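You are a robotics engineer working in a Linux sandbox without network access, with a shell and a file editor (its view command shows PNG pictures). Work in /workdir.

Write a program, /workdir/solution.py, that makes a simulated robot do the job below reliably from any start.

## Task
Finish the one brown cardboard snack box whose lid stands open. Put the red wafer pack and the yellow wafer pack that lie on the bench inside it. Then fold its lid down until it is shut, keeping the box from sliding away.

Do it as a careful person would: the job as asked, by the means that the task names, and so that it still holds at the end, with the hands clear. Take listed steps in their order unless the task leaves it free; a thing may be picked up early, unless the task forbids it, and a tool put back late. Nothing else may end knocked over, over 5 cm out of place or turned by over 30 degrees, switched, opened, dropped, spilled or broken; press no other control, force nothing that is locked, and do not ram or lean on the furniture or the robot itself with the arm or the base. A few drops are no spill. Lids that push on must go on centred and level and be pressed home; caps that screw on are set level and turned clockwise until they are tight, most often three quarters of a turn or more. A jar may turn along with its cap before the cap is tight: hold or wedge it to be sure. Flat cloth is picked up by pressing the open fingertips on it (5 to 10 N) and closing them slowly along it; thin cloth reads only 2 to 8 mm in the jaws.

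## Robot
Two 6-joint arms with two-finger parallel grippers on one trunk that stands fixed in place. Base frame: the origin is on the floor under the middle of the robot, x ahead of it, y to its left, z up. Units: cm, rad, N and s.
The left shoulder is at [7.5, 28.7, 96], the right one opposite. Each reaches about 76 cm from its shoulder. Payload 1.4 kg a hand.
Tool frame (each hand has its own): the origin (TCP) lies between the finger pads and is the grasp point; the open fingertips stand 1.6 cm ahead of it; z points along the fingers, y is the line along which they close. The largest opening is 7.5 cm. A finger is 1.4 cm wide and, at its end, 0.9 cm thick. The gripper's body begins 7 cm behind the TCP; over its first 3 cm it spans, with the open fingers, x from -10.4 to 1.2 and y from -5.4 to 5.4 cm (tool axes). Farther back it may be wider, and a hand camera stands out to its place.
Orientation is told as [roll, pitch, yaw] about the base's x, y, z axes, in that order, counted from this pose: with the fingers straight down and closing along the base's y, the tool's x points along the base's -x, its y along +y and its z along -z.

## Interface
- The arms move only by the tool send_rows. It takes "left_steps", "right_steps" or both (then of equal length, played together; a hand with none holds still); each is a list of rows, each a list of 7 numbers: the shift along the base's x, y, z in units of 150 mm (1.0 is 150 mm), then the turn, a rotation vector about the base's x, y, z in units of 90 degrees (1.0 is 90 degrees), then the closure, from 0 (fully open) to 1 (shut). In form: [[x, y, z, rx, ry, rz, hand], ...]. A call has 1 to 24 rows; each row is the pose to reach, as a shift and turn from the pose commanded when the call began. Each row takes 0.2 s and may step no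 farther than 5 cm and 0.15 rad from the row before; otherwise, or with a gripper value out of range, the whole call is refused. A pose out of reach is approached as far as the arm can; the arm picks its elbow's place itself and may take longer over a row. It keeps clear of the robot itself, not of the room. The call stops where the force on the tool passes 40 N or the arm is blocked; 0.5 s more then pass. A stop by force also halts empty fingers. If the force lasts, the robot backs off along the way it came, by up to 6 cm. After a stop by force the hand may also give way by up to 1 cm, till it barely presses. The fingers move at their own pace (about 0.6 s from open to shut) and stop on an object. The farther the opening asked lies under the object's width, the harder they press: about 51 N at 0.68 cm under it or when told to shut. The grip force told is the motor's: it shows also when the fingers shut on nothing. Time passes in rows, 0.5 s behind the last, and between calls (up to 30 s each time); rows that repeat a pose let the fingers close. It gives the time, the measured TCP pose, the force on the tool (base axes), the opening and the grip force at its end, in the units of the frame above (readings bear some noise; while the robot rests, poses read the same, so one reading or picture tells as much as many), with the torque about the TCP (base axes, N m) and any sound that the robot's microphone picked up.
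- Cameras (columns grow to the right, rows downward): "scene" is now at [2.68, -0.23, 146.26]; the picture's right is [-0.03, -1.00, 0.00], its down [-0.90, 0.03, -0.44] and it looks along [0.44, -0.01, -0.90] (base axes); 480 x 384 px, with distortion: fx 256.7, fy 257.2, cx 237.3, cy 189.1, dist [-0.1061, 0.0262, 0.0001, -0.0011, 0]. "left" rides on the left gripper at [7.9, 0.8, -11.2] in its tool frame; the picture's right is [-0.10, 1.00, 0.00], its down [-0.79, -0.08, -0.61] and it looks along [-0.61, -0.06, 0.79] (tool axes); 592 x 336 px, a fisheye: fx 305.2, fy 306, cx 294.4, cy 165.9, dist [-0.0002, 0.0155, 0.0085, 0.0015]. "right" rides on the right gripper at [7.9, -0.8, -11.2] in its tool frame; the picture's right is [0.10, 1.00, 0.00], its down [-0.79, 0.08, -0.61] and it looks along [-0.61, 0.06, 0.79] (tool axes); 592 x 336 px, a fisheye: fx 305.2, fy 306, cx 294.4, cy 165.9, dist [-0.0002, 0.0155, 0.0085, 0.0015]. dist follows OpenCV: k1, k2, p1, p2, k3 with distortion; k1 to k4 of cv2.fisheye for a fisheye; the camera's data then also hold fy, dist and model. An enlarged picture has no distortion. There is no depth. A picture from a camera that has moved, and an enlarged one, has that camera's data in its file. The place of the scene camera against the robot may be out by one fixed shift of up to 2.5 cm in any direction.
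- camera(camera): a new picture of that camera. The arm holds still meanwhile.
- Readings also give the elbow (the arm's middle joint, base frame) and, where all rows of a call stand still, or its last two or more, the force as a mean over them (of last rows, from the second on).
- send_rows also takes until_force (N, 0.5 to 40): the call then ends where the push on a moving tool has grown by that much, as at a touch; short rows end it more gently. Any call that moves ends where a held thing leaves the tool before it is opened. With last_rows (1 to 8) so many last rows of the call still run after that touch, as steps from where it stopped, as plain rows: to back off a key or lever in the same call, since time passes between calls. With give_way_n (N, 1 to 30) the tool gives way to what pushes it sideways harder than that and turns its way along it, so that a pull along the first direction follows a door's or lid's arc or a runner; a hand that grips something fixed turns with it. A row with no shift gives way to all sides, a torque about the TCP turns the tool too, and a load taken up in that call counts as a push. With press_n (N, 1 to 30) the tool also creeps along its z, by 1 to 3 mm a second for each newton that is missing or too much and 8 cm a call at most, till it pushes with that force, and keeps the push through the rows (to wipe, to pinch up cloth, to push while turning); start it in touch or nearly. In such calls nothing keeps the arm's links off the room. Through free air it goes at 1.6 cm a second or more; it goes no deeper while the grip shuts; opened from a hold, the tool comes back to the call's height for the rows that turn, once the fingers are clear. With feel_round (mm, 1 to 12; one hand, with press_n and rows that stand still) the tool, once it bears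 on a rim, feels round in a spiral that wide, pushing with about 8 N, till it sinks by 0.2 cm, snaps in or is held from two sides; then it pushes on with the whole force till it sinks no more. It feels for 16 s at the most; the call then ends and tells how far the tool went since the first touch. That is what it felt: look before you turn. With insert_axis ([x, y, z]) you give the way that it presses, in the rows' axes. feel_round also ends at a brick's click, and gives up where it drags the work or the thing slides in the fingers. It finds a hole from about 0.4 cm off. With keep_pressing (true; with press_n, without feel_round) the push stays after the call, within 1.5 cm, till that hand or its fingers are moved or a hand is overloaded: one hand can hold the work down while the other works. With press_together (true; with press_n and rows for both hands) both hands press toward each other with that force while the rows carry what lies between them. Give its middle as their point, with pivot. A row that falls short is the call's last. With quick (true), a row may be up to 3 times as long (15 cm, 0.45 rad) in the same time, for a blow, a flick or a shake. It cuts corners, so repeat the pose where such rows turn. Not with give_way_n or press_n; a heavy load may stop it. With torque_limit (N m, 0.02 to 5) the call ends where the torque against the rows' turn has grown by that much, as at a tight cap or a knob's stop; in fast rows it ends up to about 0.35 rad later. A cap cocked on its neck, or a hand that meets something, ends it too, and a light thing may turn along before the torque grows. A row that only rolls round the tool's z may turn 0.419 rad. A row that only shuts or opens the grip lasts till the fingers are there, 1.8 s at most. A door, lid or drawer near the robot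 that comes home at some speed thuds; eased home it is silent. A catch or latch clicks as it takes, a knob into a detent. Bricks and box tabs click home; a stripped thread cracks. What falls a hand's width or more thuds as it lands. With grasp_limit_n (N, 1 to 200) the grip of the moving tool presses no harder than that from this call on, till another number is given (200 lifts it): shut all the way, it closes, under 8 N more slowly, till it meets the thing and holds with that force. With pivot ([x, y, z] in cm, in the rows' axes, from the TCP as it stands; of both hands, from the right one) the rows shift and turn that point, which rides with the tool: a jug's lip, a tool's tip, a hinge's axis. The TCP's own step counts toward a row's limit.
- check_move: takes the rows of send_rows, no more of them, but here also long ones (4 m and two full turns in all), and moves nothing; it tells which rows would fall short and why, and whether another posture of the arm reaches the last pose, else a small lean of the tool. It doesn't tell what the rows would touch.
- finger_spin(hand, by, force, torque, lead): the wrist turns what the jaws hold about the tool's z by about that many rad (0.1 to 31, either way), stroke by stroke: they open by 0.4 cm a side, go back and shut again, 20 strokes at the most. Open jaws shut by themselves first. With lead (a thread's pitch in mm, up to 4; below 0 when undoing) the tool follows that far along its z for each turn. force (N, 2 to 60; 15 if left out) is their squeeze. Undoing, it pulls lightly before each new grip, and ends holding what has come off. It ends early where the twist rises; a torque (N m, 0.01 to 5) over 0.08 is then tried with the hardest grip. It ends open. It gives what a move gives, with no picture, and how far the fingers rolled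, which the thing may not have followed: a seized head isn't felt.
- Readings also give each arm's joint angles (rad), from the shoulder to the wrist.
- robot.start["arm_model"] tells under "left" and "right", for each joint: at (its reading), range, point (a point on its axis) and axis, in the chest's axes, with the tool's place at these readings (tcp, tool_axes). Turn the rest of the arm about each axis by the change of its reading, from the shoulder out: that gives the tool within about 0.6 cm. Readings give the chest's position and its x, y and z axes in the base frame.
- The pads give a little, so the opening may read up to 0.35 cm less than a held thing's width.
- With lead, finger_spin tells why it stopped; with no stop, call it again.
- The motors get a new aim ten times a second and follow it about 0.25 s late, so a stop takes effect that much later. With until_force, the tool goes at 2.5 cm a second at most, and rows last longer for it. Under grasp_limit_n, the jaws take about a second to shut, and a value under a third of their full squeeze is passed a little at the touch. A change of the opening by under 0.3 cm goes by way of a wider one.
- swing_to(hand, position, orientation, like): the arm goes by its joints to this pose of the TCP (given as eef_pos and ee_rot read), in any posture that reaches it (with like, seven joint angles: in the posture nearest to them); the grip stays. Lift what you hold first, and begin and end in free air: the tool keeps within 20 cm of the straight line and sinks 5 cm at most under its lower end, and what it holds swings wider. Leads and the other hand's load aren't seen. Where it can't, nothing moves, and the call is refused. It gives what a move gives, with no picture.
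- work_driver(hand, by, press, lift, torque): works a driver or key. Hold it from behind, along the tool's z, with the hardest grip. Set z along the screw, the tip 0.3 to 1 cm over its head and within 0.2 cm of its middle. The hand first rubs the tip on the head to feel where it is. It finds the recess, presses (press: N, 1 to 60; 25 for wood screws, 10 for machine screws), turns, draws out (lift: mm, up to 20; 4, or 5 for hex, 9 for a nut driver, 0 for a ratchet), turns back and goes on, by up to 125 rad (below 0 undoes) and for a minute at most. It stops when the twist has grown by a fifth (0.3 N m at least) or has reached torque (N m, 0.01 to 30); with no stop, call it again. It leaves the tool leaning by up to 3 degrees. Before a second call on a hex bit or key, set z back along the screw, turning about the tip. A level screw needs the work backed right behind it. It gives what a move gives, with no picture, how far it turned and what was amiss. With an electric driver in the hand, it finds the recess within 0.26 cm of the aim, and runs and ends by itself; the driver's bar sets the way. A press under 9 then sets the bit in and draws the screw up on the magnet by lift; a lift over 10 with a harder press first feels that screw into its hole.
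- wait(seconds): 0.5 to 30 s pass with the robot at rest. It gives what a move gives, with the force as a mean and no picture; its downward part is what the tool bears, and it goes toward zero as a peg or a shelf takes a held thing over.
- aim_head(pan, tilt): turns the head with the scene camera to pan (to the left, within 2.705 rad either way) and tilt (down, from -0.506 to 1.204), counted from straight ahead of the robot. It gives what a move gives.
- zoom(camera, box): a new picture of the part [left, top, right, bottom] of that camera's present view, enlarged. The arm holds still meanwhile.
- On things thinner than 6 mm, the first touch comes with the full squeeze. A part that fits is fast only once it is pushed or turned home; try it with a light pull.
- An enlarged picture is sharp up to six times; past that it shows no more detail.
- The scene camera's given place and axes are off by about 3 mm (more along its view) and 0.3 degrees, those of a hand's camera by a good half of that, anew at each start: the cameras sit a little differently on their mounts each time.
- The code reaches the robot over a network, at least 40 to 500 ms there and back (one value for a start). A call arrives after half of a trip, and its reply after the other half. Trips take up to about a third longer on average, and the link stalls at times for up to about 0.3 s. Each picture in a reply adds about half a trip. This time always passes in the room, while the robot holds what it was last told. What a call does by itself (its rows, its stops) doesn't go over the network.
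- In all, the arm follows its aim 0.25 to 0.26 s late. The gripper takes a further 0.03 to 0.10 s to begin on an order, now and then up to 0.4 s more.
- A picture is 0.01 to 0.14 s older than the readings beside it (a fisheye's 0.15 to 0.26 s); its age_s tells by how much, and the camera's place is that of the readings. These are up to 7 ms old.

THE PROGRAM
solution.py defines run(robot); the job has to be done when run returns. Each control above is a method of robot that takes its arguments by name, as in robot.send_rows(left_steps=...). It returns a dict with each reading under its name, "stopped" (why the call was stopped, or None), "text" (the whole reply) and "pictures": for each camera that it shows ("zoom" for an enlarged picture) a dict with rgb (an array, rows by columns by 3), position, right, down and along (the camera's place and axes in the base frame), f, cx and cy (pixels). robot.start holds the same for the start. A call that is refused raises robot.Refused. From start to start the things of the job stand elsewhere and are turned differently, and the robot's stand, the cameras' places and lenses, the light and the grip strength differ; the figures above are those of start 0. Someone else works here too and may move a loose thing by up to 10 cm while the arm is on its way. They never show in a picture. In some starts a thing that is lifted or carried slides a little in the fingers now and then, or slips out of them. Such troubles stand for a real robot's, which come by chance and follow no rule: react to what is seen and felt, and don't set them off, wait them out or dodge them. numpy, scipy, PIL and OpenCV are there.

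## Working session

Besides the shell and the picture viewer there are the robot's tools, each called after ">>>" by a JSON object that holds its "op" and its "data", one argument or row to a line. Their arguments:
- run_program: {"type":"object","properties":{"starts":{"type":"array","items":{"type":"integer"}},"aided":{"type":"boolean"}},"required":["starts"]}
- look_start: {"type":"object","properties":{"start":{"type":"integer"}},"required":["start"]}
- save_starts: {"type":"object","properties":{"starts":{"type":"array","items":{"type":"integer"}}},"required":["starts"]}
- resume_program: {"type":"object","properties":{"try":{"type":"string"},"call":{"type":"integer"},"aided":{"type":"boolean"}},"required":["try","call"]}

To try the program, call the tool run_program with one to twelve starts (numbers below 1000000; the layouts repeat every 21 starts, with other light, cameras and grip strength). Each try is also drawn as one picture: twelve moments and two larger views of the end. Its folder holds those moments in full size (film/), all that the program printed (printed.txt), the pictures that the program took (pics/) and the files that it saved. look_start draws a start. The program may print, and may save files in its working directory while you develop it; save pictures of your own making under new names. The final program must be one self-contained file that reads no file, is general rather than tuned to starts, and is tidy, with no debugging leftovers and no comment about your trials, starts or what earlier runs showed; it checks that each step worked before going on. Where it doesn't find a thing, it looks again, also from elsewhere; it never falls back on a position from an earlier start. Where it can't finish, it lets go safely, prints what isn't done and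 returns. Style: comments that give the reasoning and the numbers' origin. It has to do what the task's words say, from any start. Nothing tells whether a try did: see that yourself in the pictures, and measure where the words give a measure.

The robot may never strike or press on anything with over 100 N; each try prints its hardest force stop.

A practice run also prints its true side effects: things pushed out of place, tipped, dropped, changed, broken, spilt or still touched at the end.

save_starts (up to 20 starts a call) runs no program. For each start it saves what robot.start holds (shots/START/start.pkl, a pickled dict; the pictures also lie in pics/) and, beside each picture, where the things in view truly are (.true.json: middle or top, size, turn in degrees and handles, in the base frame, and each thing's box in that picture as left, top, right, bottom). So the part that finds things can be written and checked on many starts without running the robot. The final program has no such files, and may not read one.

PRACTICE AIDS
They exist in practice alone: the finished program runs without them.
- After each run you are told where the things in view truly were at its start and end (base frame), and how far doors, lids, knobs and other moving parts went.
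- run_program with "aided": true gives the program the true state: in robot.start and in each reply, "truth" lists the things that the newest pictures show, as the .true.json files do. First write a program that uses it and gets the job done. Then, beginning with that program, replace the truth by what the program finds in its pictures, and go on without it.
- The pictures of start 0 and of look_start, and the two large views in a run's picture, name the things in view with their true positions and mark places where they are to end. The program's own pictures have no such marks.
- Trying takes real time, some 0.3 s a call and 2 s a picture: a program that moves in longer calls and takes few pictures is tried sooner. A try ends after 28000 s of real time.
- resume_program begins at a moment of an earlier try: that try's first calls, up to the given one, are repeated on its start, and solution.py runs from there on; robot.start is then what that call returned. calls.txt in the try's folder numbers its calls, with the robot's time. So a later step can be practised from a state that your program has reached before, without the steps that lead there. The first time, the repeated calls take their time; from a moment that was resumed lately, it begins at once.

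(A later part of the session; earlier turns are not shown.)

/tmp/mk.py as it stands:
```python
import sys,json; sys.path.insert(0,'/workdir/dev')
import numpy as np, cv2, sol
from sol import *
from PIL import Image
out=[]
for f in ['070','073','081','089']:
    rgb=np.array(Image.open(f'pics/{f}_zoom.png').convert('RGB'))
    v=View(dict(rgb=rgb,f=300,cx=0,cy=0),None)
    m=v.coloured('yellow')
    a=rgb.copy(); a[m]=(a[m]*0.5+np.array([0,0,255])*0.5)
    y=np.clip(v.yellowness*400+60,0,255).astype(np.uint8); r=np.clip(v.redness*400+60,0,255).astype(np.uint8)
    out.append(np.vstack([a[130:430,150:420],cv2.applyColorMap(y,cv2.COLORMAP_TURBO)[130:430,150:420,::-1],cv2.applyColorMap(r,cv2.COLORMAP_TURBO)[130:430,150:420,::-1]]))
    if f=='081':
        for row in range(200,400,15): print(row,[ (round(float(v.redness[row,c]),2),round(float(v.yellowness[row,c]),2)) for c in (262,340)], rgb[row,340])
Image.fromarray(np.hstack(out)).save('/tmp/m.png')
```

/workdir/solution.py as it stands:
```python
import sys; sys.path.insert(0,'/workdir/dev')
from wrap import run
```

```bash
cd /workdir; cat src/d_job.py
```

```text
# ------------------------------------------------------------------------------- the hands

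SQUEEZE = 20.0           # N: ample for 25 g, and gentle on wafers
SHUT = rad(2.5)          # the lid's edge then stands 0.5 cm high at most
ROWS_PER_CALL = 24
USUAL_LEAD = Pose(0.4 * Z, np.eye(3))    # an arm rests from 1.3 cm under its command to 0.5 over it


class Setback(Exception):
    """A step has not worked; the job goes on from a new look at the bench."""


def difference(a, b):
    """The distance and the angle between two poses."""
    return np.linalg.norm(a.p - b.p), np.linalg.norm(rotvec(a.R @ b.R.T))


def like(pack, other):
    """A pack looks much the same turned over or end for end: the reading of it nearest to other."""
    turns = [pack.R * signs for signs in ((1, 1, 1), (-1, -1, 1), (1, -1, -1), (-1, 1, -1))]
    return Pose(pack.p, max(turns, key=lambda R: np.trace(R.T @ other.R)))


class Hand(Arm):
    """An arm that is driven and read, with its camera and what it holds."""

    def __init__(self, robot, side):
        super().__init__(side)
        self.robot = robot
        self.note(robot.start)
        self.command = self.reading
        self.lead = Pose(0 * Z, np.eye(3))      # how far the command must lead a soft arm
        self.closure = 0.0
        self.sighted = None                     # shift and twist as last measured at the box
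        self.colour = self.seat = None          # the pack in the jaws and its pose there
        self.origin = None                      # where that pack lay, and the pose that gripped it
        picture = robot.start["pictures"][side]
        self.mount = compose(invert(self.reading), camera_of(picture))
        # This window enlarges to a square that runs from the palm to 9 degrees past the tool's z.
        rows, columns = picture["rgb"].shape[:2]
        self.window = [int(0.17 * columns), 0, int(0.83 * columns), int(0.66 * rows)]

    def note(self, reply):
        angles = reply[self.side + "_ee_rot"]
        self.reading = Pose(np.array(reply[self.side + "_eef_pos"], float),
                            Rotation.from_euler("xyz", angles).as_matrix() @ DOWN)
        self.width = reply[self.side + "_width"]

    @property
    def pose(self):
        return self.from_reading(self.reading)

    @property
    def held(self):
        return self.seat and gripped(self.seat)

    def send(self, commands, **options):
        """Play poses, told like the readings, as one row each."""
        for first in range(0, len(commands), ROWS_PER_CALL):
            part = commands[first:first + ROWS_PER_CALL]
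            rows = [[*((a.p - self.command.p) / 15).tolist(),
                     *(rotvec(a.R @ self.command.R.T) / (np.pi / 2)).tolist(), self.closure] for a in part]
            reply = self.robot.send_rows(**{self.side + "_steps": rows}, **options)
            self.note(reply)
            self.command = part[-1]
            if reply["stopped"]:
                self.command, self.lead = self.reading, Pose(0 * Z, np.eye(3))
                raise Setback(f"the {self.side} arm was stopped ({reply['stopped']})")

    def follow(self, poses, steps):
        """Go straight from pose to pose, so many cm and at most 0.1 rad a row, and come to rest."""
        commands = [self.command]
        for pose, step in zip(poses, np.broadcast_to(steps, len(poses))):
            start, aim = commands[-1], self.to_reading(pose)
            shift, swing = aim.p + self.lead.p - start.p, rotvec(self.lead.R @ aim.R @ start.R.T)
            count = 1 + int(max(np.linalg.norm(shift) / step, np.linalg.norm(swing) / 0.1))
            commands += [Pose(start.p + t * shift, rot(t * swing) @ start.R)
                         for t in np.arange(1, count + 1) / count]
        self.send(commands[1:] + commands[-1:])

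    def settle(self, pose, step=1.2):
        """Go to a pose, and make up for sag and friction until the reading is within 2 mm of it."""
        self.follow([pose], step)
        for _ in range(3):
            distance, angle = difference(pose, self.pose)
            if distance < 0.2 and angle < 0.025:
                break
            # A lead of 2 cm presses with 12 N; what needs more is in the way.
            lead = self.lead.p + 0.8 * (pose.p - self.pose.p)
            self.lead = Pose(lead / max(1, np.linalg.norm(lead) / 2),
                             rot(0.6 * rotvec(pose.R @ self.pose.R.T).clip(-0.05, 0.05)) @ self.lead.R)
            self.follow([pose], step)

    def sweep(self, corners):
        """Turn the joints evenly from corner to corner, more slowly with a load."""
        step, poses = 3.2 if self.held is None else 2.4, []
        for a, b in zip(corners, corners[1:]):
            fine = arm_at(self.side, np.linspace(a, b, 9))[0]
            length = np.linalg.norm(np.diff(fine.p, axis=0), axis=1).sum()
            count = int(np.ceil(max(length / step, np.abs(b - a).max() / 0.09) - 0.01))
            if count:
                way = self.from_reading(arm_at(self.side, np.linspace(a, b, count + 1)[1:])[0])
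                poses += [take(way, k) for k in (*range(count), -1)]     # a pause keeps the corner
        self.lead = USUAL_LEAD
        if poses:
            self.follow(poses, 4.5)

    def open_to(self, width):
        self.closure = float(np.clip(1 - width / FULL_OPENING, 0, 1))

    def work_jaws(self, width):
        """Under a limit the jaws take a second; the rows last longer than that."""
        self.open_to(width)
        self.send([self.command] * 6, grasp_limit_n=SQUEEZE)

    def holds(self):
        """The pads give 0.35 cm; shut on nothing, they read next to nothing."""
        return self.held is not None and abs(self.width - 2 * self.held.half[1]) < 0.7

    def look(self):
        """A view from the hand's camera, less the hand itself.  The picture also renews the reading."""
        picture = self.robot.zoom(camera=self.side, box=self.window)["pictures"]["zoom"]
        self.reading = compose(camera_of(picture), invert(self.mount))
        return View(picture, compose(self.pose, self.mount)).without(hand_solids(self.pose, self.width))

    def align(self, seen, known):
        """Take it for an error of the readings that a thing, known to be here, is seen there."""
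        true = compose(compose(known, invert(seen)), self.pose)
        self.shift, self.twist = true.p - self.reading.p, true.R @ self.reading.R.T

    def parking(self):
        """Beside the trunk and higher than anything on the bench, out of the head camera's way."""
        return self.from_reading(Pose(BASE * [1, SIDE[self.side], 1] + [17, 16 * SIDE[self.side], 4], DOWN))


# --------------------------------------------------------------------------------- the job


class Job:
    def __init__(self, robot):
        self.robot = robot
        self.hands = [Hand(robot, side) for side in SIDE]
        self.room = None
        self.overview = None     # the head camera's whole picture, by which enlargements are aimed
        self.stowed = {}         # packs that a hand has seen in the box, in the box's frame
        self.spots = np.zeros((0, 3))

    def other(self, hand):
        return self.hands[hand is self.hands[0]]

    # ---- seeing with the head

    def aim_head(self, pan, tilt):
        self.robot.aim_head(pan=pan, tilt=tilt)
        self.overview = self.robot.camera(camera="scene")["pictures"]["scene"]

    def behind_arms(self, view, hands):
        """The view less the arms, drawn 1.5 cm thicker than they are, and their loads."""
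        angles = rad(np.arange(0, 360, 30))
        circle = np.column_stack([np.cos(angles), np.sin(angles)]) @ view.camera.R[:, :2].T
        solids = [centre + (radius + 1.5) * circle
                  for hand in hands for centre, radius in zip(*hand.outline(hand.pose, hand.width))
                  if to_local(view.camera, centre)[2] > radius]
        solids += [to_world(compose(hand.pose, hand.held.pose), corners(hand.held.half + 0.7))
                   for hand in hands if hand.held]
        return view.without(solids)

    def head_view(self, points):
        """An enlargement that holds the points; it gains nothing past six times."""
        whole = View(self.overview, camera_of(self.overview))
        size, pixels = np.array(whole.free.shape[::-1]), whole.project(points)
        half = size / 2 * np.clip(1.1 * (np.ptp(pixels, axis=0) / size).max(), 1 / 6, 1)
        middle = np.clip((pixels.min(0) + pixels.max(0)) / 2, half, size - half)
        window = [int(value) for value in (*(middle - half), *(middle + half))]
        picture = self.robot.zoom(camera="scene", box=window)["pictures"]["zoom"]
        return self.behind_arms(View(picture, camera_of(picture)), self.hands)

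    def bench_view(self):
        bench = self.room.bench if self.room else BENCH_GUESS
        return self.head_view(np.column_stack(grid(*zip(WORK_LOW, WORK_HIGH), (bench, bench + 10))))

    def box_view(self, box):
        """Takes in the lid both as it is thought to stand and fully open."""
        points = np.concatenate([box_shape(angle).faces.reshape(-1, 3) for angle in (box.lid, LID_OPEN)])
        return self.head_view(to_world(box.pose, 1.1 * points))

    def measure_box(self, box):
        """The box and its lid's angle from an enlargement, if it stands within 2 cm of box."""
        view = self.box_view(box)
        spread = BOX_SPREAD if self.room is None else (3, 3, 0.05, *BOX_SPREAD[3:])
        fit = fit_nearby(view, box_shape(box.lid), box.pose, 2.0, spread)
        if fit.count < 100:
            return None
        for _ in range(2):
            lid = measure_lid(view, fit.pose)
            fit = fit_edges(view, box_shape(lid), fit.pose, spread, (5, 3, 2, 2), box.pose)
        if fit.score < GOOD_FIT:
            return None
        place = np.append(fit.pose.p[:2], self.room.bench if self.room else fit.pose.p[2])
        return Box(Pose(place, turn(Z, yaw_of(fit.pose.R))), lid)

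    def find_box(self):
        """Look for the box where it was, then on the whole bench.  Tells whether it was found."""
        box = self.room and self.measure_box(self.room.box)
        if not box:
            view = self.bench_view()
            tries = ([(lid, self.room.bench) for lid in (self.room.box.lid, LID_OPEN, rad(90))] if self.room
                     else [(LID_OPEN, BENCH_GUESS + more) for more in (0, -7, 7)])
            for lid, bench in dict.fromkeys(tries):
                guess = search_box(view, lid, bench)
                box = guess and self.measure_box(Box(guess.pose, lid))
                if box:
                    break
        if box:
            self.room = Room(box, self.room.packs if self.room else {})
            for colour, pack in self.stowed.items():
                self.room = self.room.having(colour, compose(box.pose, pack))
        return bool(box)

    def watch_box(self):
        """Make sure, as far as the arms let the head see it, that the box has not been moved."""
        box = self.room.box
        fit = fit_edges(self.box_view(box), box_shape(box.lid), box.pose, (1, 1, 0.05, *BOX_SPREAD[3:]), (6, 4, 2, 2))
        distance, angle = difference(fit.pose, box.pose)
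        if fit.count > 120 and (fit.score < GOOD_FIT - 0.05 or distance > 0.8 or angle > 0.08):
            raise Setback("the box is not where it was")

    def survey(self):
        """Clear the view and find the box and the packs anew."""
        if self.room and any(difference(hand.pose, hand.parking())[0] > 5 for hand in self.hands):
            self.find_box()                             # the way out has to go round it
        for hand in self.hands:
            if not hand.holds():
                hand.colour = hand.seat = None
            self.park(hand)
        # The head moves the camera a little as it turns, and so shows the bench from elsewhere.
        for pan, tilt in ((0.0, 0.95), (0.3, 0.8), (-0.3, 1.1)):
            if pan or not self.overview or abs(self.overview["along"][1]) > 0.1:
                self.aim_head(pan, tilt)
            if self.find_box():
                return self.find_packs()
        raise Setback("the box cannot be found")

    def find_packs(self):
        """A pack that a hand has seen in the box counts as in it until the head sees it outside."""
        box, view, packs = self.room.box, self.bench_view(), {}
        self.spots = bare_spots(view, box)
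        around = view.without([to_world(box.pose, 1.1 * box_shape(0).faces.reshape(-1, 3))])
        for colour in set(COLOURS) - {hand.colour for hand in self.hands}:
            stowed = colour in self.stowed
            fits = [find_pack(self.head_view(middle + corners(np.array([7, 7, 2]))), colour, box)
                    for _, middle in blobs_on_bench(around if stowed else view, colour, self.room.bench)]
            fit = max(filter(None, fits), key=lambda fit: fit.score, default=None)
            if fit and not (stowed and (fit.score < 0.8 or self.room.over_floor(fit.pose))):
                packs[colour] = fit.pose
                self.stowed.pop(colour, None)
            elif stowed:
                packs[colour] = compose(box.pose, self.stowed[colour])
        self.room = Room(box, packs)

    # ---- moving about, and seeing with the hands

    def travel(self, hand, goal, margin=3.0):
        other = self.other(hand)
        width = max(hand.width, FULL_OPENING * (1 - hand.closure))
        corners = route(hand, self.room, goal, width, hand.held, other.outline(other.pose, other.width),
                        margin if hand.sighted else margin + 3)
        if corners is None:
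            raise Setback(f"the {hand.side} arm has no free way")
        hand.sweep(corners)

    def park(self, hand):
        """Take the hand out of the head camera's way.  With a load it stays low over the bench."""
        goal = hand.parking()
        if hand.held:
            places = [shifted(lift_of(hand.origin[1]), up * Z) for up in (0, 6, 12, 18)]
            goal = max(places, key=lambda pose: min(hand.clearance(self.room, pose, hand.width, hand.held), 2.5))
        if difference(hand.pose, goal)[0] > 3:
            if self.room:
                self.travel(hand, goal, 4.0)
            else:                                       # the hands begin well above the bench
                hand.follow([goal], 3.2)

    def sight_box(self, hand, view):
        """Measure the hand's shift and twist against the box.  Tells whether that worked.

        At first they add up the head camera's 2.5 cm and the hand's 2 cm and 6 degrees; later only
        what a change of posture does to them.
        """
        span, shift, twist = (2.0, 0.5, 0.02) if hand.sighted else (6.5, 2.5, 0.07)
        box, view = self.room.box, self.behind_arms(view, [self.other(hand)])
        if hand.seat:
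            view = view.without([to_world(compose(hand.pose, hand.seat), corners(PACK + 0.2))])
        fit = fit_nearby(view, box_shape(box.lid), box.pose, span, (shift,) * 3 + (twist,) * 3, hand.pose.p)
        if fit.count < 60 or fit.score < GOOD_FIT:
            return False
        hand.align(fit.pose, box.pose)
        hand.sighted = hand.shift, hand.twist
        return True

    def visit_box(self, hand, colour=None):
        """Look at the box from above, from up to three places, until it is measured and, if a colour
        is named, that pack is seen in it or clearly seen elsewhere.  Returns the pack's best fit."""
        hand.open_to(FULL_OPENING)
        fits, seen = [], False
        for pose in box_looks(hand, self.room, 3.5 if hand.sighted else 6.5):
            self.travel(hand, pose)
            view = hand.look()
            self.watch_box()
            if not self.sight_box(hand, view):
                hand.sighted = None
                if not self.sight_box(hand, view):
                    continue
            seen, view.camera = True, compose(hand.pose, hand.mount)
            # In the box a pack may lie on the other.
            fit = colour and find_pack(view, colour, self.room.box, (0, 2 * PACK[2]), 0.4, 0.03)
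            fits += [fit] if fit else []
            if not colour or fit and fit.score > (0.75 if self.room.in_box(fit.pose) else SURE_PACK):
                break
        if not seen:
            raise Setback(f"the {hand.side} hand does not see the box")
        return max(fits, key=lambda fit: fit.score + 0.1 * self.room.in_box(fit.pose), default=None)

    def look_for(self, hand, colour):
        """Look into and round the box for a pack.  Tells whether it was found."""
        fit = self.visit_box(hand, colour)
        if fit:
            self.room = self.room.having(colour, fit.pose)
            if self.room.in_box(fit.pose):
                self.stowed[colour] = compose(invert(self.room.box.pose), fit.pose)
        return bool(fit)

    def sight_pack(self, hand, colour):
        """Measure the pack with the hand's camera.  Tells whether it lies as it was thought to.

        Up to 1.3 cm and 7 degrees the readings are taken to be off, beyond that the pack.
        """
        known = self.room.packs[colour]
        height = max(to_world(known, corners(PACK))[:, 2].min() - self.room.bench, 0)
        fit = find_pack(hand.look(), colour, self.room.box, height + np.array([0, -0.8, 0.8]), 0.7, 0.025, known)
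        if not fit:
            raise Setback(f"the {colour} pack is not where it was")
        known = like(known, fit.pose)
        there = np.linalg.norm((fit.pose.p - known.p)[:2]) < 1.3 and difference(fit.pose, known)[1] < 0.12
        if there:
            hand.align(fit.pose, known)
        self.room = self.room.having(colour, known if there else fit.pose)
        return there

    def sight_load(self, hand, view):
        """Make sure that the pack is still held, and measure how it sits between the jaws."""
        if not hand.holds():
            raise Setback(f"the {hand.colour} pack has slipped out")
        view = copy.copy(view)
        view.camera = hand.mount
        fit = find_held(view, hand.colour, hand.seat)
        if fit:
            hand.seat = seat_after(Pose(0 * Z, np.eye(3)), fit.pose)

    # ---- the packs

    def fetch(self, hand, colour, grasp):
        """Grip the pack, steering by the hand's camera on the way down, and lift it.

        Returns False, with the pack's new place noted, if it does not lie where it was thought to.
        """
        if not hand.sighted:
            self.visit_box(hand)
        hand.open_to(GRIP_OPENING)
        self.travel(hand, hover_of(grasp))
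        self.watch_box()
        try:
            for back in (3.0, 0.0, 0.0):
                if not self.sight_pack(hand, colour):
                    return False
                hand.settle(shifted(grasp, -back * grasp.R[:, 2]))
            hand.work_jaws(0)
            hand.seat = seat_after(hand.pose, self.room.packs[colour])
            if not hand.holds():
                hand.seat = None
                hand.work_jaws(GRIP_OPENING)
                raise Setback(f"the grip on the {colour} pack has failed")
            hand.colour, hand.origin = colour, (self.room.packs[colour], grasp)
            self.room = self.room.without(colour)
            hand.follow([shifted(grasp, 0.8 * Z), lift_of(grasp)], 1.0)
        finally:
            if not hand.seat:
                hand.follow([hover_of(grasp)], 1.5)
            hand.shift, hand.twist = hand.sighted
        self.sight_load(hand, hand.look())
        return True

    def let_go(self, hand, release):
        """Lower the pack from the entry, open the jaws a little and draw them out the same way."""
        try:
            hand.settle(release.entry)
            hand.settle(release.pose, 1.0)
            if not hand.holds():
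                raise Setback(f"the {hand.colour} pack has slipped out")
            hand.work_jaws(2 * hand.held.half[1] + RELEASE_GAP)
            hand.colour = hand.seat = None
        finally:
            hand.follow([release.entry], 1.2)

    def put_in_box(self, hand, side_costs):
        """Returns False, with the pack still held, if the hand cannot get it in with this grip."""
        colour = hand.colour
        for _ in range(3):
            release = release_in_box(hand, self.room, hand.held, side_costs)
            if not release:
                return False
            planned = hand.seat
            self.travel(hand, release.entry)
            view = hand.look()
            self.sight_load(hand, view)
            self.watch_box()
            self.sight_box(hand, view)
            # The plan stands if the pack has not slid by more than the clearance allows for.
            distance, angle = difference(like(hand.seat, planned), planned)
            if distance + 0.5 * PACK[0] * angle < 0.6:
                self.let_go(hand, release)
                if not self.look_for(hand, colour):
                    raise Setback(f"the {colour} pack is not to be seen in the box")
                return True
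        raise Setback(f"the {colour} pack does not keep still in the jaws")

    def put_on_bench(self, hand, spot):
        release = best_release(hand, self.room, hand.held, spot, spot_landings(rad([0, -15, 15])))
        if not release:
            raise Setback(f"the {hand.colour} pack cannot be put down")
        self.travel(hand, release.entry)
        self.let_go(hand, release)

    def put_back(self, hand):
        pack = hand.origin[0]
        self.put_on_bench(hand, Pose(np.append(pack.p[:2], self.room.bench), turn(Z, yaw_of(pack.R))))

    def pick_up(self, colour, side_costs):
        """Plan a grip and make it, anew if the hand finds the pack elsewhere.  Returns the plan."""
        for _ in range(3):
            plan = direct_plan(self.hands, self.room, colour, side_costs)
            bound = plan.cost if plan else np.inf
            plan = relay_plan(self.hands, self.room, colour, self.spots, side_costs, bound) or plan
            if not plan:
                raise Setback(f"the {colour} pack lies where no hand can grip it")
            self.park(self.other(plan.arm))
            if self.fetch(plan.arm, colour, plan.grasp):
                return plan
        raise Setback(f"the {colour} pack does not keep its place")

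    def stow(self, colour):
        """One step toward having this pack in the box."""
        hand = next((hand for hand in self.hands if hand.colour == colour), None)
        if not hand and (colour not in self.room.packs or self.room.over_floor(self.room.packs[colour])):
            # The head does not see it, or only over the box's wall: the hands have to look.
            for looker in self.hands:
                if self.look_for(looker, colour):
                    break
                self.park(looker)
            else:
                raise Setback(f"the {colour} pack cannot be found")
            if colour in self.stowed:
                return
        side_costs = costs_of_sides(self.hands, self.room, colour)
        if not hand:
            _, hand, _, spot = self.pick_up(colour, side_costs)
            if spot:
                return self.put_on_bench(hand, spot)
        if not self.put_in_box(hand, side_costs):
            self.put_back(hand)

    # ---- the lid

    def fold_lid(self):
        """One stroke: all the way if a hand can, else to where the next stroke is easy."""
        plan = closing_plan(self.hands, self.room, 0)
        if not plan and self.room.box.lid > rad(70):
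            plan = closing_plan(self.hands, self.room, rad(45))
        if not plan:
            raise Setback("no hand can get behind the lid")
        pusher, holder, box = plan.pusher, plan.holder, self.room.box
        for hand in filter(None, (pusher, holder)):
            if not hand.sighted:
                self.visit_box(hand)
                self.park(hand)
            hand.open_to(0)
        if holder:
            self.approach(holder, before_stop(box, plan.stop))
            holder.settle(shifted(plan.stop, -0.8 * box.pose.R[:, 1]))
            self.sight_box(holder, holder.look())
            holder.settle(plan.stop, 0.4)
        poses = push_poses(box, plan.R, plan.touch, plan.angles)[0]
        poses = [take(poses, k) for k in range(len(plan.angles))]
        before, behind = way_behind(box, poses[0])
        self.approach(pusher, before)
        pusher.settle(behind)
        # The last 20 degrees go slowly, so that the lid comes home without a thud.
        steps = np.where(plan.angles < rad(15), 0.15, 1.0)
        pusher.follow(poses[:plan.leave + 1], steps[:plan.leave + 1])
        self.room = self.room.with_lid(plan.angles[plan.leave])
        if holder and plan.leave + 1 < len(poses):
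            holder.follow([before_stop(box, plan.stop)], 1.2)
            self.park(holder)
        # Going 0.8 cm farther than the shut lid presses its crease home with about 5 N.
        press = shifted(poses[-1], -0.8 * Z * (plan.angles[-1] == 0))
        pusher.follow(poses[plan.leave + 1:] + [press], np.append(steps[plan.leave + 1:], 0.15))
        self.room = self.room.with_lid(plan.angles[-1])
        pusher.follow(way_behind(self.room.box, poses[-1])[::-1], 1.0)
        if holder and plan.leave + 1 == len(poses):
            holder.follow([before_stop(box, plan.stop)], 1.2)

    def approach(self, hand, pose):
        self.travel(hand, pose)
        view = hand.look()
        self.watch_box()
        self.sight_box(hand, view)
        hand.settle(pose)

    # ---- the whole

    def undone(self):
        left = [f"the {colour} pack is not in the box" for colour in COLOURS if colour not in self.stowed]
        return left if self.room and self.room.box.lid < SHUT else left + ["the lid is not shut"]

    def work(self):
        """Look, do the next step that is wanting, and look again, until nothing is or 16 rounds are up."""
        for _ in range(16):
            try:
                self.survey()
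                if not self.undone():
                    return
                loose = [hand.colour for hand in self.hands if hand.held]
                loose += [colour for colour in COLOURS if colour not in self.stowed]
                if loose:
                    self.stow(loose[0])
                else:
                    self.fold_lid()
            except (Setback, self.robot.Refused) as trouble:
                print(f"Looking again: {trouble}.")

    def withdraw(self):
        for hand in self.hands:
            try:
                if hand.holds():
                    self.put_back(hand)
                self.park(hand)
            except (Setback, self.robot.Refused) as trouble:
                print(f"Could not withdraw: {trouble}.")


def run(robot):
    job = Job(robot)
    job.work()
    job.withdraw()
    undone = job.undone()
    print("Not done: " + "; ".join(undone) + "." if undone else "Both packs are in the box and its lid is shut.")
```

```bash
cd /workdir; cat dev/wrap.py; cat dev/build.sh; cat dev/sm.py; cat dev/rp.py; cat dev/mk.py; ls dev runs
```

```text
import sys,time,traceback,pickle
import numpy as np, sol
from sol import *
np.set_printoptions(precision=2,suppress=True,linewidth=200)
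F=None; DEPTH=[0]; LAST={}; NPIC=[0]
def log(*a): print('  '*DEPTH[0],*a,file=F,flush=True)
def fmt(v):
    if isinstance(v,Pose): return f"P({np.round(v.p,1)} z{np.round(v.R[:,2],2)} y{np.degrees(yaw_of(v.R)):.0f})" if v.p.ndim==1 else 'Poses'
    if isinstance(v,Fit): return f"Fit({v.score:.2f} n{v.count} {fmt(v.pose)})"
    if isinstance(v,Box): return f"Box({fmt(v.pose)} lid {np.degrees(v.lid):.1f})"
    if isinstance(v,Arm): return v.side
    if isinstance(v,View): return f'v{v.number:03d}'
    if isinstance(v,Plan): return f"Plan({v.cost:.1f} {v.arm.side} {fmt(v.grasp)} {fmt(v.spot)})"
    if isinstance(v,Release): return f"Rel({v.cost:.1f} {fmt(v.pose)} {np.round(v.landing,1)})"
    if isinstance(v,Closing): return f"Closing({v.cost:.1f} {v.pusher.side} {v.R[:,2]} {v.touch} leave {np.degrees(v.angles[v.leave]):.0f} {fmt(v.stop)})"
    if isinstance(v,(str,bool,type(None))): return str(v)
    if isinstance(v,float): return f'{v:.2f}'
    if isinstance(v,np.ndarray) and v.size<=4: return str(v)
    return ''
def truth(T):
    o=''
    for t in T:
        if t['name']=='snack box' and 'top' in t: o+=f"box {t['top']} {t['yaw']} "
        if t['name']=='lid': o+=f"lid {t['now']} "
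        if t['name']=='wafer pack': o+=f"pack {t['centre']} {t['yaw']} {t.get('tilt')} "
    return o
def trace(owner,name,enter=False,after=None,quiet=False):
    f=getattr(owner,name)
    def g(*a,**k):
        t=time.process_time(); s=' '.join(filter(None,map(fmt,a[:2] if name in('find_pack','fit_nearby') else a)))
        if enter: log('>',name,s); DEPTH[0]+=1
        try: r=f(*a,**k)
        except Setback as e:
            if enter: DEPTH[0]-=1
            log('!',name,e); raise
        if enter: DEPTH[0]-=1
        if quiet: return r
        if not enter or r is not None: log('<' if enter else '-',name,'' if enter else s,'->',fmt(r),after(r,*a) if after else '',f'[{time.process_time()-t:.1f}s]')
        return r
    setattr(owner,name,g)
def err(r,h,pose,*_): return f"err {h.pose.p-pose.p} {np.degrees(difference(h.pose,pose)[1]):.1f} lead {h.lead.p} w{h.width}"
for n in 'survey find_packs look_for visit_box fetch let_go put_in_box put_on_bench stow fold_lid approach'.split(): trace(Job,n,True)
trace(Job,'measure_box'); trace(Job,'watch_box',quiet=True); trace(Job,'travel',after=lambda r,j,*a:err(r,*a)); trace(Hand,'settle',after=err)
trace(Job,'sight_load',after=lambda r,j,h,v:fmt(h.held.pose)+f' w{h.width}')
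trace(Hand,'work_jaws',after=lambda r,h,w:h.width)
trace(Hand,'align',after=lambda r,h,*_:f'shift {h.shift} twist {np.degrees(rotvec(h.twist))}')
for n in 'fit_nearby find_pack find_held direct_plan relay_plan closing_plan costs_of_sides search_box'.split(): trace(sol,n)
_al=Hand.align
_pb=Job.let_go
def let_go(j,h,rel):
    log('release',fmt(rel),'pack at',fmt(compose(rel.pose,h.held.pose)),'bench',round(j.room.bench,2)); return _pb(j,h,rel)
Job.let_go=let_go
class Spy:
    def __init__(s,robot): s._r=robot; s.start=robot.start; s.Refused=robot.Refused; s.n=0
    def __getattr__(s,name):
        def call(**k):
            r=getattr(s._r,name)(**k); s.n+=1
            if r.get('pictures'): LAST['pic']=s.n+1; pass
            if 'truth' in r:
                T=truth(r['truth']); LAST['truth']=[t for t in r['truth'] if t['name'] in('wafer pack','lid','snack box')]
                if T!=LAST.get('T') and (name!='send_rows' or r['stopped'] or 'grasp_limit_n' in k): log('   T',T); LAST['T']=T
            extra=[l for l in r['text'].split('\n') if l.strip() and not l.startswith(('left_','right_','time','chest','head','truth'))]
            if name=='send_rows':
                side='left' if 'left_steps' in k else 'right'; LAST['t']=r['time']
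                if r['stopped'] or any('heard' in l for l in extra): log('   !!',r['stopped'],extra,r[side+'_ft_force'])
            return r
        return call
def run(robot):
    global F
    F=open('log.txt','w'); t=time.process_time()
    try: sol.run(Spy(robot))
    except Exception: log(traceback.format_exc()); print(traceback.format_exc()[-600:])
    log('cpu',round(time.process_time()-t),'robot time',LAST.get('t'))
# --- record vision calls
import cv2
_vi=View.__init__
def _init(s,picture,camera): _vi(s,picture,camera); s.number=LAST.get('pic'); s.picture=picture
View.__init__=_init
SAVED=set(); RECORD=True
def record(name):
    f=getattr(sol,name)
    def g(view,*a,**k):
        r=f(view,*a,**k)
        if not RECORD: return r
        if view.number not in SAVED:
            SAVED.add(view.number); cv2.imwrite(f'v{view.number:03d}.png',np.ascontiguousarray(view.picture['rgb'][...,::-1]),[cv2.IMWRITE_PNG_COMPRESSION,1])
        meta={k:v for k,v in view.picture.items() if k!='rgb'}
        with open('rec.pkl','ab') as o: pickle.dump((name,view.number,meta,view.camera,np.packbits(view.free),a,r,LAST.get('truth')),o)
        return r
    setattr(sol,name,g)
for n in ('fit_nearby','find_pack','find_held','measure_lid'): record(n)
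#!/bin/bash
cd /workdir/src; cat [a-z]_*.py > /workdir/dev/sol.py
"""summary of runs: sm.py 013"""
import sys,glob,re,os
for pat in sys.argv[1:]:
  for d in sorted(glob.glob(f'/workdir/runs/{pat}*'),key=lambda d:(d.split('_')[0],int(d.split('start')[1]))):
    if not os.path.exists(d+'/log.txt'): continue
    L=open(d+'/log.txt').read().split('\n'); out=[]
    for l in L:
        l=l.strip(); m=re.match(r'- (find_pack|find_held|fit_nearby) (v\d+).*-> (Fit\(([\d.-]+) n(\d+)|None)',l)
        if m:
            sc=float(m[4]) if m[4] else 0
            if sc<(0.5 if m[1]=='fit_nearby' else 0.9): out.append(f'{m[1][-4:]}:{m[2]}={sc}')
        elif l.startswith('!!'): out.append('STOP' if not l.startswith('!! None') else re.search(r'heard: ([^\']*)',l)[1])
        elif l.startswith('! '):
            t='!'+l.split(' ',2)[2]
            if not out or out[-1]!=t: out.append(t)
        elif l.startswith('> fetch'): out.append('F'+l.split()[2][0]+l.split()[3][0])
        elif l.startswith('> put_on_bench'): out.append('RELAY')
        elif l.startswith('> let_go'): out.append('R'+re.search(r'Rel\(([\d.]+)',l)[1])
        elif l.startswith('- closing_plan'): m=re.search(r'Closing\(([\d.]+) (\w).*leave (\d+)',l); out.append(f'C{m[1]}{m[2]}{m[3]}' if m else 'Cnone')
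        elif 'Traceback' in l: out.append('TRACEBACK')
        elif l.startswith('cpu'): out.append('t'+l.split()[-1])
    print(os.path.basename(d),' '.join(out))
"""replay recorded vision calls: rp.py run [view numbers] -> /tmp/m.png"""
import sys,pickle,glob,time
import numpy as np, cv2, sol
from sol import *
import wrap; from wrap import fmt; wrap.log=lambda *a:None; wrap.RECORD=False
def records(run):
    d=glob.glob(f'/workdir/runs/{run}*')[0] if not run.startswith('/') else run
    with open(d+'/rec.pkl','rb') as f:
        while True:
            try: yield (d,)+pickle.load(f)
            except EOFError: return
def view_of(d,n,meta,cam,free):
    rgb=cv2.imread(f'{d}/v{n:03d}.png')[...,::-1].copy()
    v=sol.View.__new__(sol.View); sol.View.__init__(v,dict(meta,rgb=rgb),cam)
    v.free=np.unpackbits(free)[:v.free.size].reshape(v.free.shape).astype(bool); v.number=n
    return v,rgb
def draw(img,v,shape,pose,col):
    _,px,_=v.edges_in_sight(shape,pose)
    for p in px: cv2.circle(img,tuple(np.rint(p*8).astype(int)),8,col,-1,cv2.LINE_AA,3)
def sheet(ims,cols=3,path='/tmp/m.png',size=480):
    ims=[cv2.resize(i,None,fx=size/i.shape[1],fy=size/i.shape[1],interpolation=cv2.INTER_AREA) for i in ims]
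    H=max(i.shape[0] for i in ims); cols=min(cols,len(ims)); o=np.zeros((H*((len(ims)+cols-1)//cols),size*cols,3),np.uint8)
    for k,i in enumerate(ims): o[k//cols*H:k//cols*H+i.shape[0],k%cols*size:(k%cols+1)*size]=i
    cv2.imwrite(path,o[...,::-1])
def replay(run,nums,only=None):
    ims=[]
    for d,name,n,meta,cam,free,a,r,T in records(run):
        if n not in nums or name=='measure_lid' or (only and name!=only): continue
        v,rgb=view_of(d,n,meta,cam,free); t=time.time()
        new=getattr(sol,name)(v,*a); print(run,n,name,'old',fmt(r),'new',fmt(new),f'{time.time()-t:.1f}s')
        img=(255*(rgb/255)**0.7).astype(np.uint8); img[~v.free]//=2
        shape=a[0] if name=='fit_nearby' else PACK_SHAPE
        if r: draw(img,v,shape,r.pose,(255,0,255))
        if new: draw(img,v,shape,new.pose,(0,255,0))
        cv2.putText(img,f'{run} {n} {name}',(5,18),0,0.6,(255,255,255),1); ims.append(img)
    return ims
if __name__=='__main__':
    ims=[]
    for arg in sys.argv[1:]:
        run,nums,*only=arg.split(':'); ims+=replay(run,[int(x) for x in nums.split(',')],*only)
    sheet(ims)
from rp import *
ims=[]
for arg in sys.argv[1:]:
    run,nums=arg.split(':'); nums=[int(x) for x in nums.split(',')]
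    for d,name,n,meta,cam,free,a,r,T in records('/workdir/runs/'+run):
        if n in nums and name in('find_pack','find_held'):
            v,rgb=view_of(d,n,meta,cam,free); img=(255*(rgb/255)**0.7).astype(np.uint8); new=getattr(sol,name)(v,*a)
            m=v.coloured(a[0]).astype(np.uint8); cs=cv2.findContours(m,cv2.RETR_LIST,cv2.CHAIN_APPROX_NONE)[0]; cv2.drawContours(img,cs,-1,(0,0,255),1)
            if new: draw(img,v,PACK_SHAPE,new.pose,(0,255,0))
            c=np.argwhere(m).mean(0).astype(int) if m.any() else np.array([200,240]); h=170
            y,x=np.clip(c,h,np.array(img.shape[:2])-h); img=img[y-h:y+h,x-h:x+h].copy()
            cv2.putText(img,f'{run} {n} {new.score if new else 0:.2f}',(5,18),0,0.5,(255,255,255),1); ims.append(img)
sheet(ims,4,size=400)
dev:
__pycache__
build.sh
cs.py
err.pkl
he.py
he2.py
kin.py
mk.py
mv.py
rp.py
sm.py
sol.py
sol_013.py
t1.py
t2.py
t3.py
tl.py
tp.py
tv.py
tv2.py
tv3.py
tv4.py
viewhand.py
vis.py
wrap.py

runs:
002_start1
004_start0
005_start0
006_start0
007_start1
007_start12
007_start14
007_start16
007_start17
007_start18
007_start19
007_start2
007_start3
007_start5
007_start6
007_start9
008_start7
009_start3
010_start3
011_start3
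012_start3
013_start0
013_start1
013_start10
013_start2
013_start4
013_start5
013_start6
013_start7
013_start8
013_start9
```

```bash
cd /workdir; cp solution.py dev/stub.py; bash dev/build.sh; cp dev/sol.py solution.py; cat dev/he2.py | head -120
```

```text
from rp import *
from collections import defaultdict
D=pickle.load(open('/tmp/he.pkl','rb')); G=defaultdict(list)
def jac(side,q):
    p0=arm_at(side,q)[0]; J=np.zeros((6,6))
    for j in range(6):
        p=arm_at(side,q+1e-4*np.eye(6)[j])[0]; J[:,j]=np.append(p.p-p0.p,rotvec(p.R@p0.R.T))/1e-4
    return J
for d,side,n,kind,q,rt,tt in D: G[d,side].append((n,kind,q,np.append(tt.p-rt.p,rotvec(tt.R@rt.R.T)),jac(side,q),rt))
def feats(model,J,rt):
    I=np.eye(6)
    if model=='const': return I
    if model=='dq': return J
    if model=='dq+shift': return np.hstack([J,I[:,:3]])
    if model=='dq+tool': return np.hstack([J,I[:,:3],np.vstack([rt.R,0*rt.R]),np.vstack([0*rt.R,rt.R])])
for model in('const','dq','dq+shift','dq+tool'):
    res=[];X_=[]
    for k,v in G.items():
        if len(v)<5: continue
        W=np.concatenate([np.array([1/.2]*3+([1/.008]*3 if e[1]=='box' else [1/.025,1/.025,1/.01])) for e in v])
        A=np.vstack([feats(model,e[4],e[5]) for e in v]); b=np.concatenate([e[3] for e in v])
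        sig={'const':[2]*3+[.1]*3,'dq':[.07]*6,'dq+shift':[.07]*6+[2]*3,'dq+tool':[.07]*6+[2]*3+[1]*3+[.03]*3}[model]
        x=np.linalg.solve((A.T*W**2)@A+np.diag(np.array(sig)**-2.),(A.T*W**2)@b)
        res.append((b-A@x).reshape(-1,6)); X_.append(x*([57.3]*6+[1]*(len(x)-6)) if model!='const' else x)
        if model=='dq+shift': print(k,len(v),X_[-1].round(1),res[-1][:,:3].std(0).round(2))
    r=np.vstack(res); print(model,'rms',(np.sqrt((r**2).mean(0))*[1,1,1,57,57,57]).round(2),'max',np.abs(r[:,:3]).max(0).round(1),'mean',np.mean(X_,0).round(2),'sd',np.std(X_,0).round(2))
print()
for model,sig in (('const',None),('wrist',[1e-4,1e-4,1e-4,1,1,1,50,50,50]),('soft',[.01,.015,.025,.045,.03,.045,50,50,50])):
  for kind in('pack','box'):
    E=[]
    for k,v in G.items():
        b=[e for e in v if e[1]=='box']
        if not b: continue
        e0=b[0]
        if sig:
            A=feats('dq+shift',e0[4],e0[5]); W=np.array([1/.1]*3+[1/.004]*3)
            x=np.linalg.solve((A.T*W**2)@A+np.diag(np.array(sig)**-2.),(A.T*W**2)@e0[3])
        for e in v:
            if e is not e0 and e[1]==kind: E.append(e[3]-(feats('dq+shift',e[4],e[5])@x if sig else e0[3]))
    E=np.array(E); print(model,kind,len(E),'mean',(E.mean(0)*[1,1,1,57,57,57]).round(2),'rms',(np.sqrt((E**2).mean(0))*[1,1,1,57,57,57]).round(2),'max',(np.abs(E).max(0)*[1,1,1,57,57,57]).round(1))
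```

>>> {"op": "run_program", "data": {
  "starts": [11]
}}

```text
start 11: the program ran to its end; ended at 281 s after 120 calls; force stops 0; side effects: none; picture: runs/014_start11/film.png
truly, at the start (base frame, cm): wafer pack middle [43.3, -15.9, 72.0], turned -61.0 degrees; snack box top [59.9, 0.6, 71.1], turned -8.0 degrees; wafer pack middle [45.7, 15.7, 72.0], turned 140.0 degrees; lid middle [61.1, 8.9, 83.8], turned to 117.4 degrees (shut 0.0, open 115.0); snack box middle [59.9, 0.6, 74.2], turned -8.0 degrees
truly, at the end (base frame, cm): wafer pack middle [61.9, 0.6, 72.1], turned 83.0 degrees; snack box top [60.0, 1.1, 71.1], turned -8.0 degrees; wafer pack middle [58.0, 0.7, 73.5], turned 129.0 degrees; lid middle [59.8, 0.0, 77.0], turned to 0.8 degrees (shut 0.0, open 115.0)
truly, parts that move: lid turns from 0 (shut) to 115 (open) degrees: 117.4 at the start, -0 to 119.5 on the way, 0.8 at the end; left front corner flap turns from 0 (shut) to 90 (open) degrees: 3.6 at the start, 3.6 to 3.6 on the way, 3.6 at the end; left front corner flap turns from 0 (shut) to 90 (open) degrees: 1.1 at the start, 1.1 to 1.1 on the way, 1.1 at the end; left side wall turns from 0 (shut) to 90 (open) degrees: 2.2 at the start, 2.2 to 2.2 on the way, 2.2 at the end; front wall turns from 0 (shut) to 90 (open) degrees: 0 at the start, 0 to 0 on the way, 0 at the end; left front corner flap turns from 0 (shut) to 90 (open) degrees: 178.2 at the start, 178.2 to 178.2 on the way, 178.2 at the end; left side wall turns from 0 (shut) to 90 (open) degrees: 2.5 at the start, 2.5 to 2.5 on the way, 2.5 at the end; left back corner flap turns from 0 (shut) to 90 (open) degrees: 0.1 at the start, 0.1 to 0.1 on the way, 0.1 at the end
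Both packs are in the box and its lid is shut.
```

```bash
cd /workdir; cp dev/stub.py solution.py; cp dev/sol.py dev/fallback_014.py; cat dev/tp.py; ls shots/17; grep -n "T " runs/013_start10/log.txt | head -20; python3 - <<'E'
import json,glob
for s in range(21):
    T=json.load(open(glob.glob(f'/workdir/shots/{s}/pics/*scene.true.json')[0]))
    T=T if isinstance(T,list) else T.get('things',T)
    o=''
    for t in T:
        if t['name']=='snack box' and 'top' in t: o=f"box {t['top']} {t['yaw']} "+o
        if t['name']=='wafer pack': o+=f"pack {t['centre']} {t['yaw']} "
    print(s,o)
E
```

```text
from sol import *
import json,time,sys
np.set_printoptions(precision=1,suppress=True,linewidth=200)
def layout(s):
    th=json.load(open(f'../shots/{s}/pics/000_scene.true.json'))['things']
    b=[t for t in th if t['name']=='snack box' and 'top' in t][0]
    ps=sorted([t for t in th if t['name']=='wafer pack'],key=lambda t:t['centre'][1])
    box=Box(Pose(np.array(b['top'])-[0,0,.1],turn(Z,rad(b['yaw']))),LID_OPEN)
    return Room(box,{c:Pose(np.array(t['centre']),turn(Z,rad(t['yaw']))) for c,t in zip(('red','yellow'),ps)})
def describe(room,colour,plan,sc=(0,0,0,0)):
    if plan is None: return 'None',None
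    held=gripped(seat_after(plan.grasp,room.packs[colour]))
    rel=release_in_box(plan.arm,room.without(colour),held,sc)
    P=compose(rel.pose,held.pose); g=lying(room.packs[colour]).pose.R.T@plan.grasp.R
    x,y,yaw=rel.landing
    land=compose(room.box.pose,Pose(np.array([x,y,1.1]),turn(Z,yaw)))
    return f"{plan.arm.side[0]} c{plan.cost:.1f} rel{rel.cost:.1f} p{np.degrees(np.arcsin(abs(g[0,2]))):.0f} r{np.degrees(np.arcsin(abs(g[2,1]))):.0f} land({x},{y},{np.degrees(yaw):.0f}) drop{P.p[2]-72.1:.1f} tilt{np.degrees(np.arcsin(np.abs(P.R[2,:2])))}",land
if __name__=='__main__':
  arms=[Arm('left'),Arm('right')]
  for s in (map(int,sys.argv[1:]) if sys.argv[1:] else range(21)):
    room=layout(s); t=time.time()
    sc=costs_of_sides(arms,room,'red'); p=direct_plan(arms,room,'red',sc); d,land=describe(room,'red',p,sc); t1=time.time()-t
    d2=''
    if land is not None:
        r2=room.having('red',land); d2=describe(r2,'yellow',direct_plan(arms,r2,'yellow'))[0]
    print(s,d,'|',d2,f'{t1:.1f} {time.time()-t:.1f}',flush=True)
pics
start.pkl
2:      T pack [54.6, -7.5, 72.0] 22.0 0 box [55.5, 7.6, 71.1] 158.0 pack [63.7, 28.1, 72.0] -3.0 0 lid 117.4 
23:        T pack [61.5, -3.3, 72.0] 22.0 0 box [55.5, 7.6, 71.1] 158.0 pack [63.7, 28.1, 72.0] -3.0 0 lid 117.4 
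0 box [47.5, -5.5, 71.1] 147.0 pack [56.5, -34.4, 72.0] 17.0 pack [45.5, 26.8, 72.0] -109.0 
1 box [56.4, 6.5, 71.1] -168.0 pack [48.3, -8.0, 72.0] 55.0 pack [57.7, 20.9, 72.0] -57.0 
2 box [43.9, -7.9, 71.1] -118.0 pack [43.5, -27.8, 72.0] -46.0 pack [56.1, 13.7, 72.0] 107.0 
3 box [58.1, -3.6, 71.1] -1.0 pack [62.7, -29.8, 72.0] 32.0 pack [49.5, 17.0, 72.0] -93.0 
4 box [50.9, -7.0, 71.1] -111.0 pack [50.0, -22.2, 72.0] -156.0 pack [61.0, 8.4, 72.0] 50.0 
5 box [50.0, 3.8, 71.1] -156.0 pack [64.3, -27.4, 72.0] 76.0 pack [65.4, 20.1, 72.0] 165.0 
6 box [53.1, -7.1, 71.1] 27.0 pack [57.5, -30.7, 72.0] -26.0 pack [59.5, 21.7, 72.0] -66.0 
7 box [43.3, -7.7, 71.1] -171.0 pack [48.5, -31.5, 72.0] -21.0 pack [48.1, 18.1, 72.0] -19.0 
8 box [51.1, -1.1, 71.1] -15.0 pack [57.4, -29.8, 72.0] 57.0 pack [52.1, 26.2, 72.0] -69.0 
9 box [61.3, 7.6, 71.1] -143.0 pack [67.2, -39.1, 72.0] -50.0 pack [63.9, 25.6, 72.0] 61.0 
10 box [55.5, 7.6, 71.1] 158.0 pack [54.6, -7.5, 72.0] 22.0 pack [63.7, 28.1, 72.0] -3.0 
11 box [59.9, 0.6, 71.1] -8.0 pack [43.3, -15.9, 72.0] -61.0 pack [45.7, 15.7, 72.0] 140.0 
12 box [64.0, -1.4, 71.1] -175.0 pack [54.8, -40.3, 72.0] 143.0 pack [48.1, 22.9, 72.0] -126.0 
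13 box [52.0, -6.1, 71.1] -123.0 pack [55.6, -33.8, 72.0] -44.0 pack [41.0, 27.4, 72.0] 107.0 
14 box [52.6, -0.6, 71.1] -64.0 pack [45.8, -20.4, 72.0] 129.0 pack [62.4, 16.0, 72.0] 84.0 
15 box [47.3, 2.7, 71.1] -99.0 pack [57.9, -11.3, 72.0] 61.0 pack [61.9, 29.1, 72.0] 124.0 
16 box [50.8, 3.8, 71.1] 8.0 pack [52.2, -27.9, 72.0] -56.0 pack [66.0, 11.7, 72.0] 141.0 
17 box [61.3, 9.7, 71.1] -180.0 pack [56.9, -3.1, 72.0] -5.0 pack [60.4, 24.4, 72.0] 109.0 
18 box [58.6, 9.3, 71.1] -90.0 pack [56.1, -26.9, 72.0] 86.0 pack [51.8, 26.1, 72.0] 91.0 
19 box [52.2, -6.6, 71.1] -118.0 pack [66.8, -23.6, 72.0] 170.0 pack [62.4, 22.6, 72.0] 157.0 
20 box [51.1, -8.4, 71.1] -128.0 pack [42.6, -33.8, 72.0] -125.0 pack [60.4, 15.5, 72.0] -165.0 
```

>>> {"op": "look_start", "data": {
  "start": 17
}}

```text
time: 0.0
left_eef_pos: [28.17, 17.68, 100.36]
left_ee_rot: [0.0, 0.009, -0.003]
left_ft_force: [-0.6, 0.8, 0.5]
left_ft_torque: [0.04, 0.01, 0.05]
left_width: 7.52
left_finger_force: 0.1
left_joint angles: [0.433, 0.089, 0.0, 1.641, 1.421, 1.567, 0.429]
left_elbow: [10.03, 28.38, 122.26]
right_eef_pos: [28.46, -42.64, 100.2]
right_ee_rot: [-0.007, 0.007, -0.002]
right_ft_force: [0.7, -0.3, 0.4]
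right_ft_torque: [0.0, 0.01, -0.04]
right_width: 7.5
right_finger_force: 0.0
right_joint angles: [-0.435, 0.099, 0.0, 1.635, 1.408, 1.581, -0.433]
right_elbow: [10.51, -32.0, 122.03]
chest position: [0.01, -0.0, 95.99]
chest axes: [[1.0, -0.0002, 0.0], [0.0002, 1.0, 0.0], [0.0, 0.0, 1.0]]
head pan, tilt: [0.284, 0.979]
pictures: runs/015_start17/pics/000_scene.png, runs/015_start17/pics/000_right.png, runs/015_start17/pics/000_left.png
```

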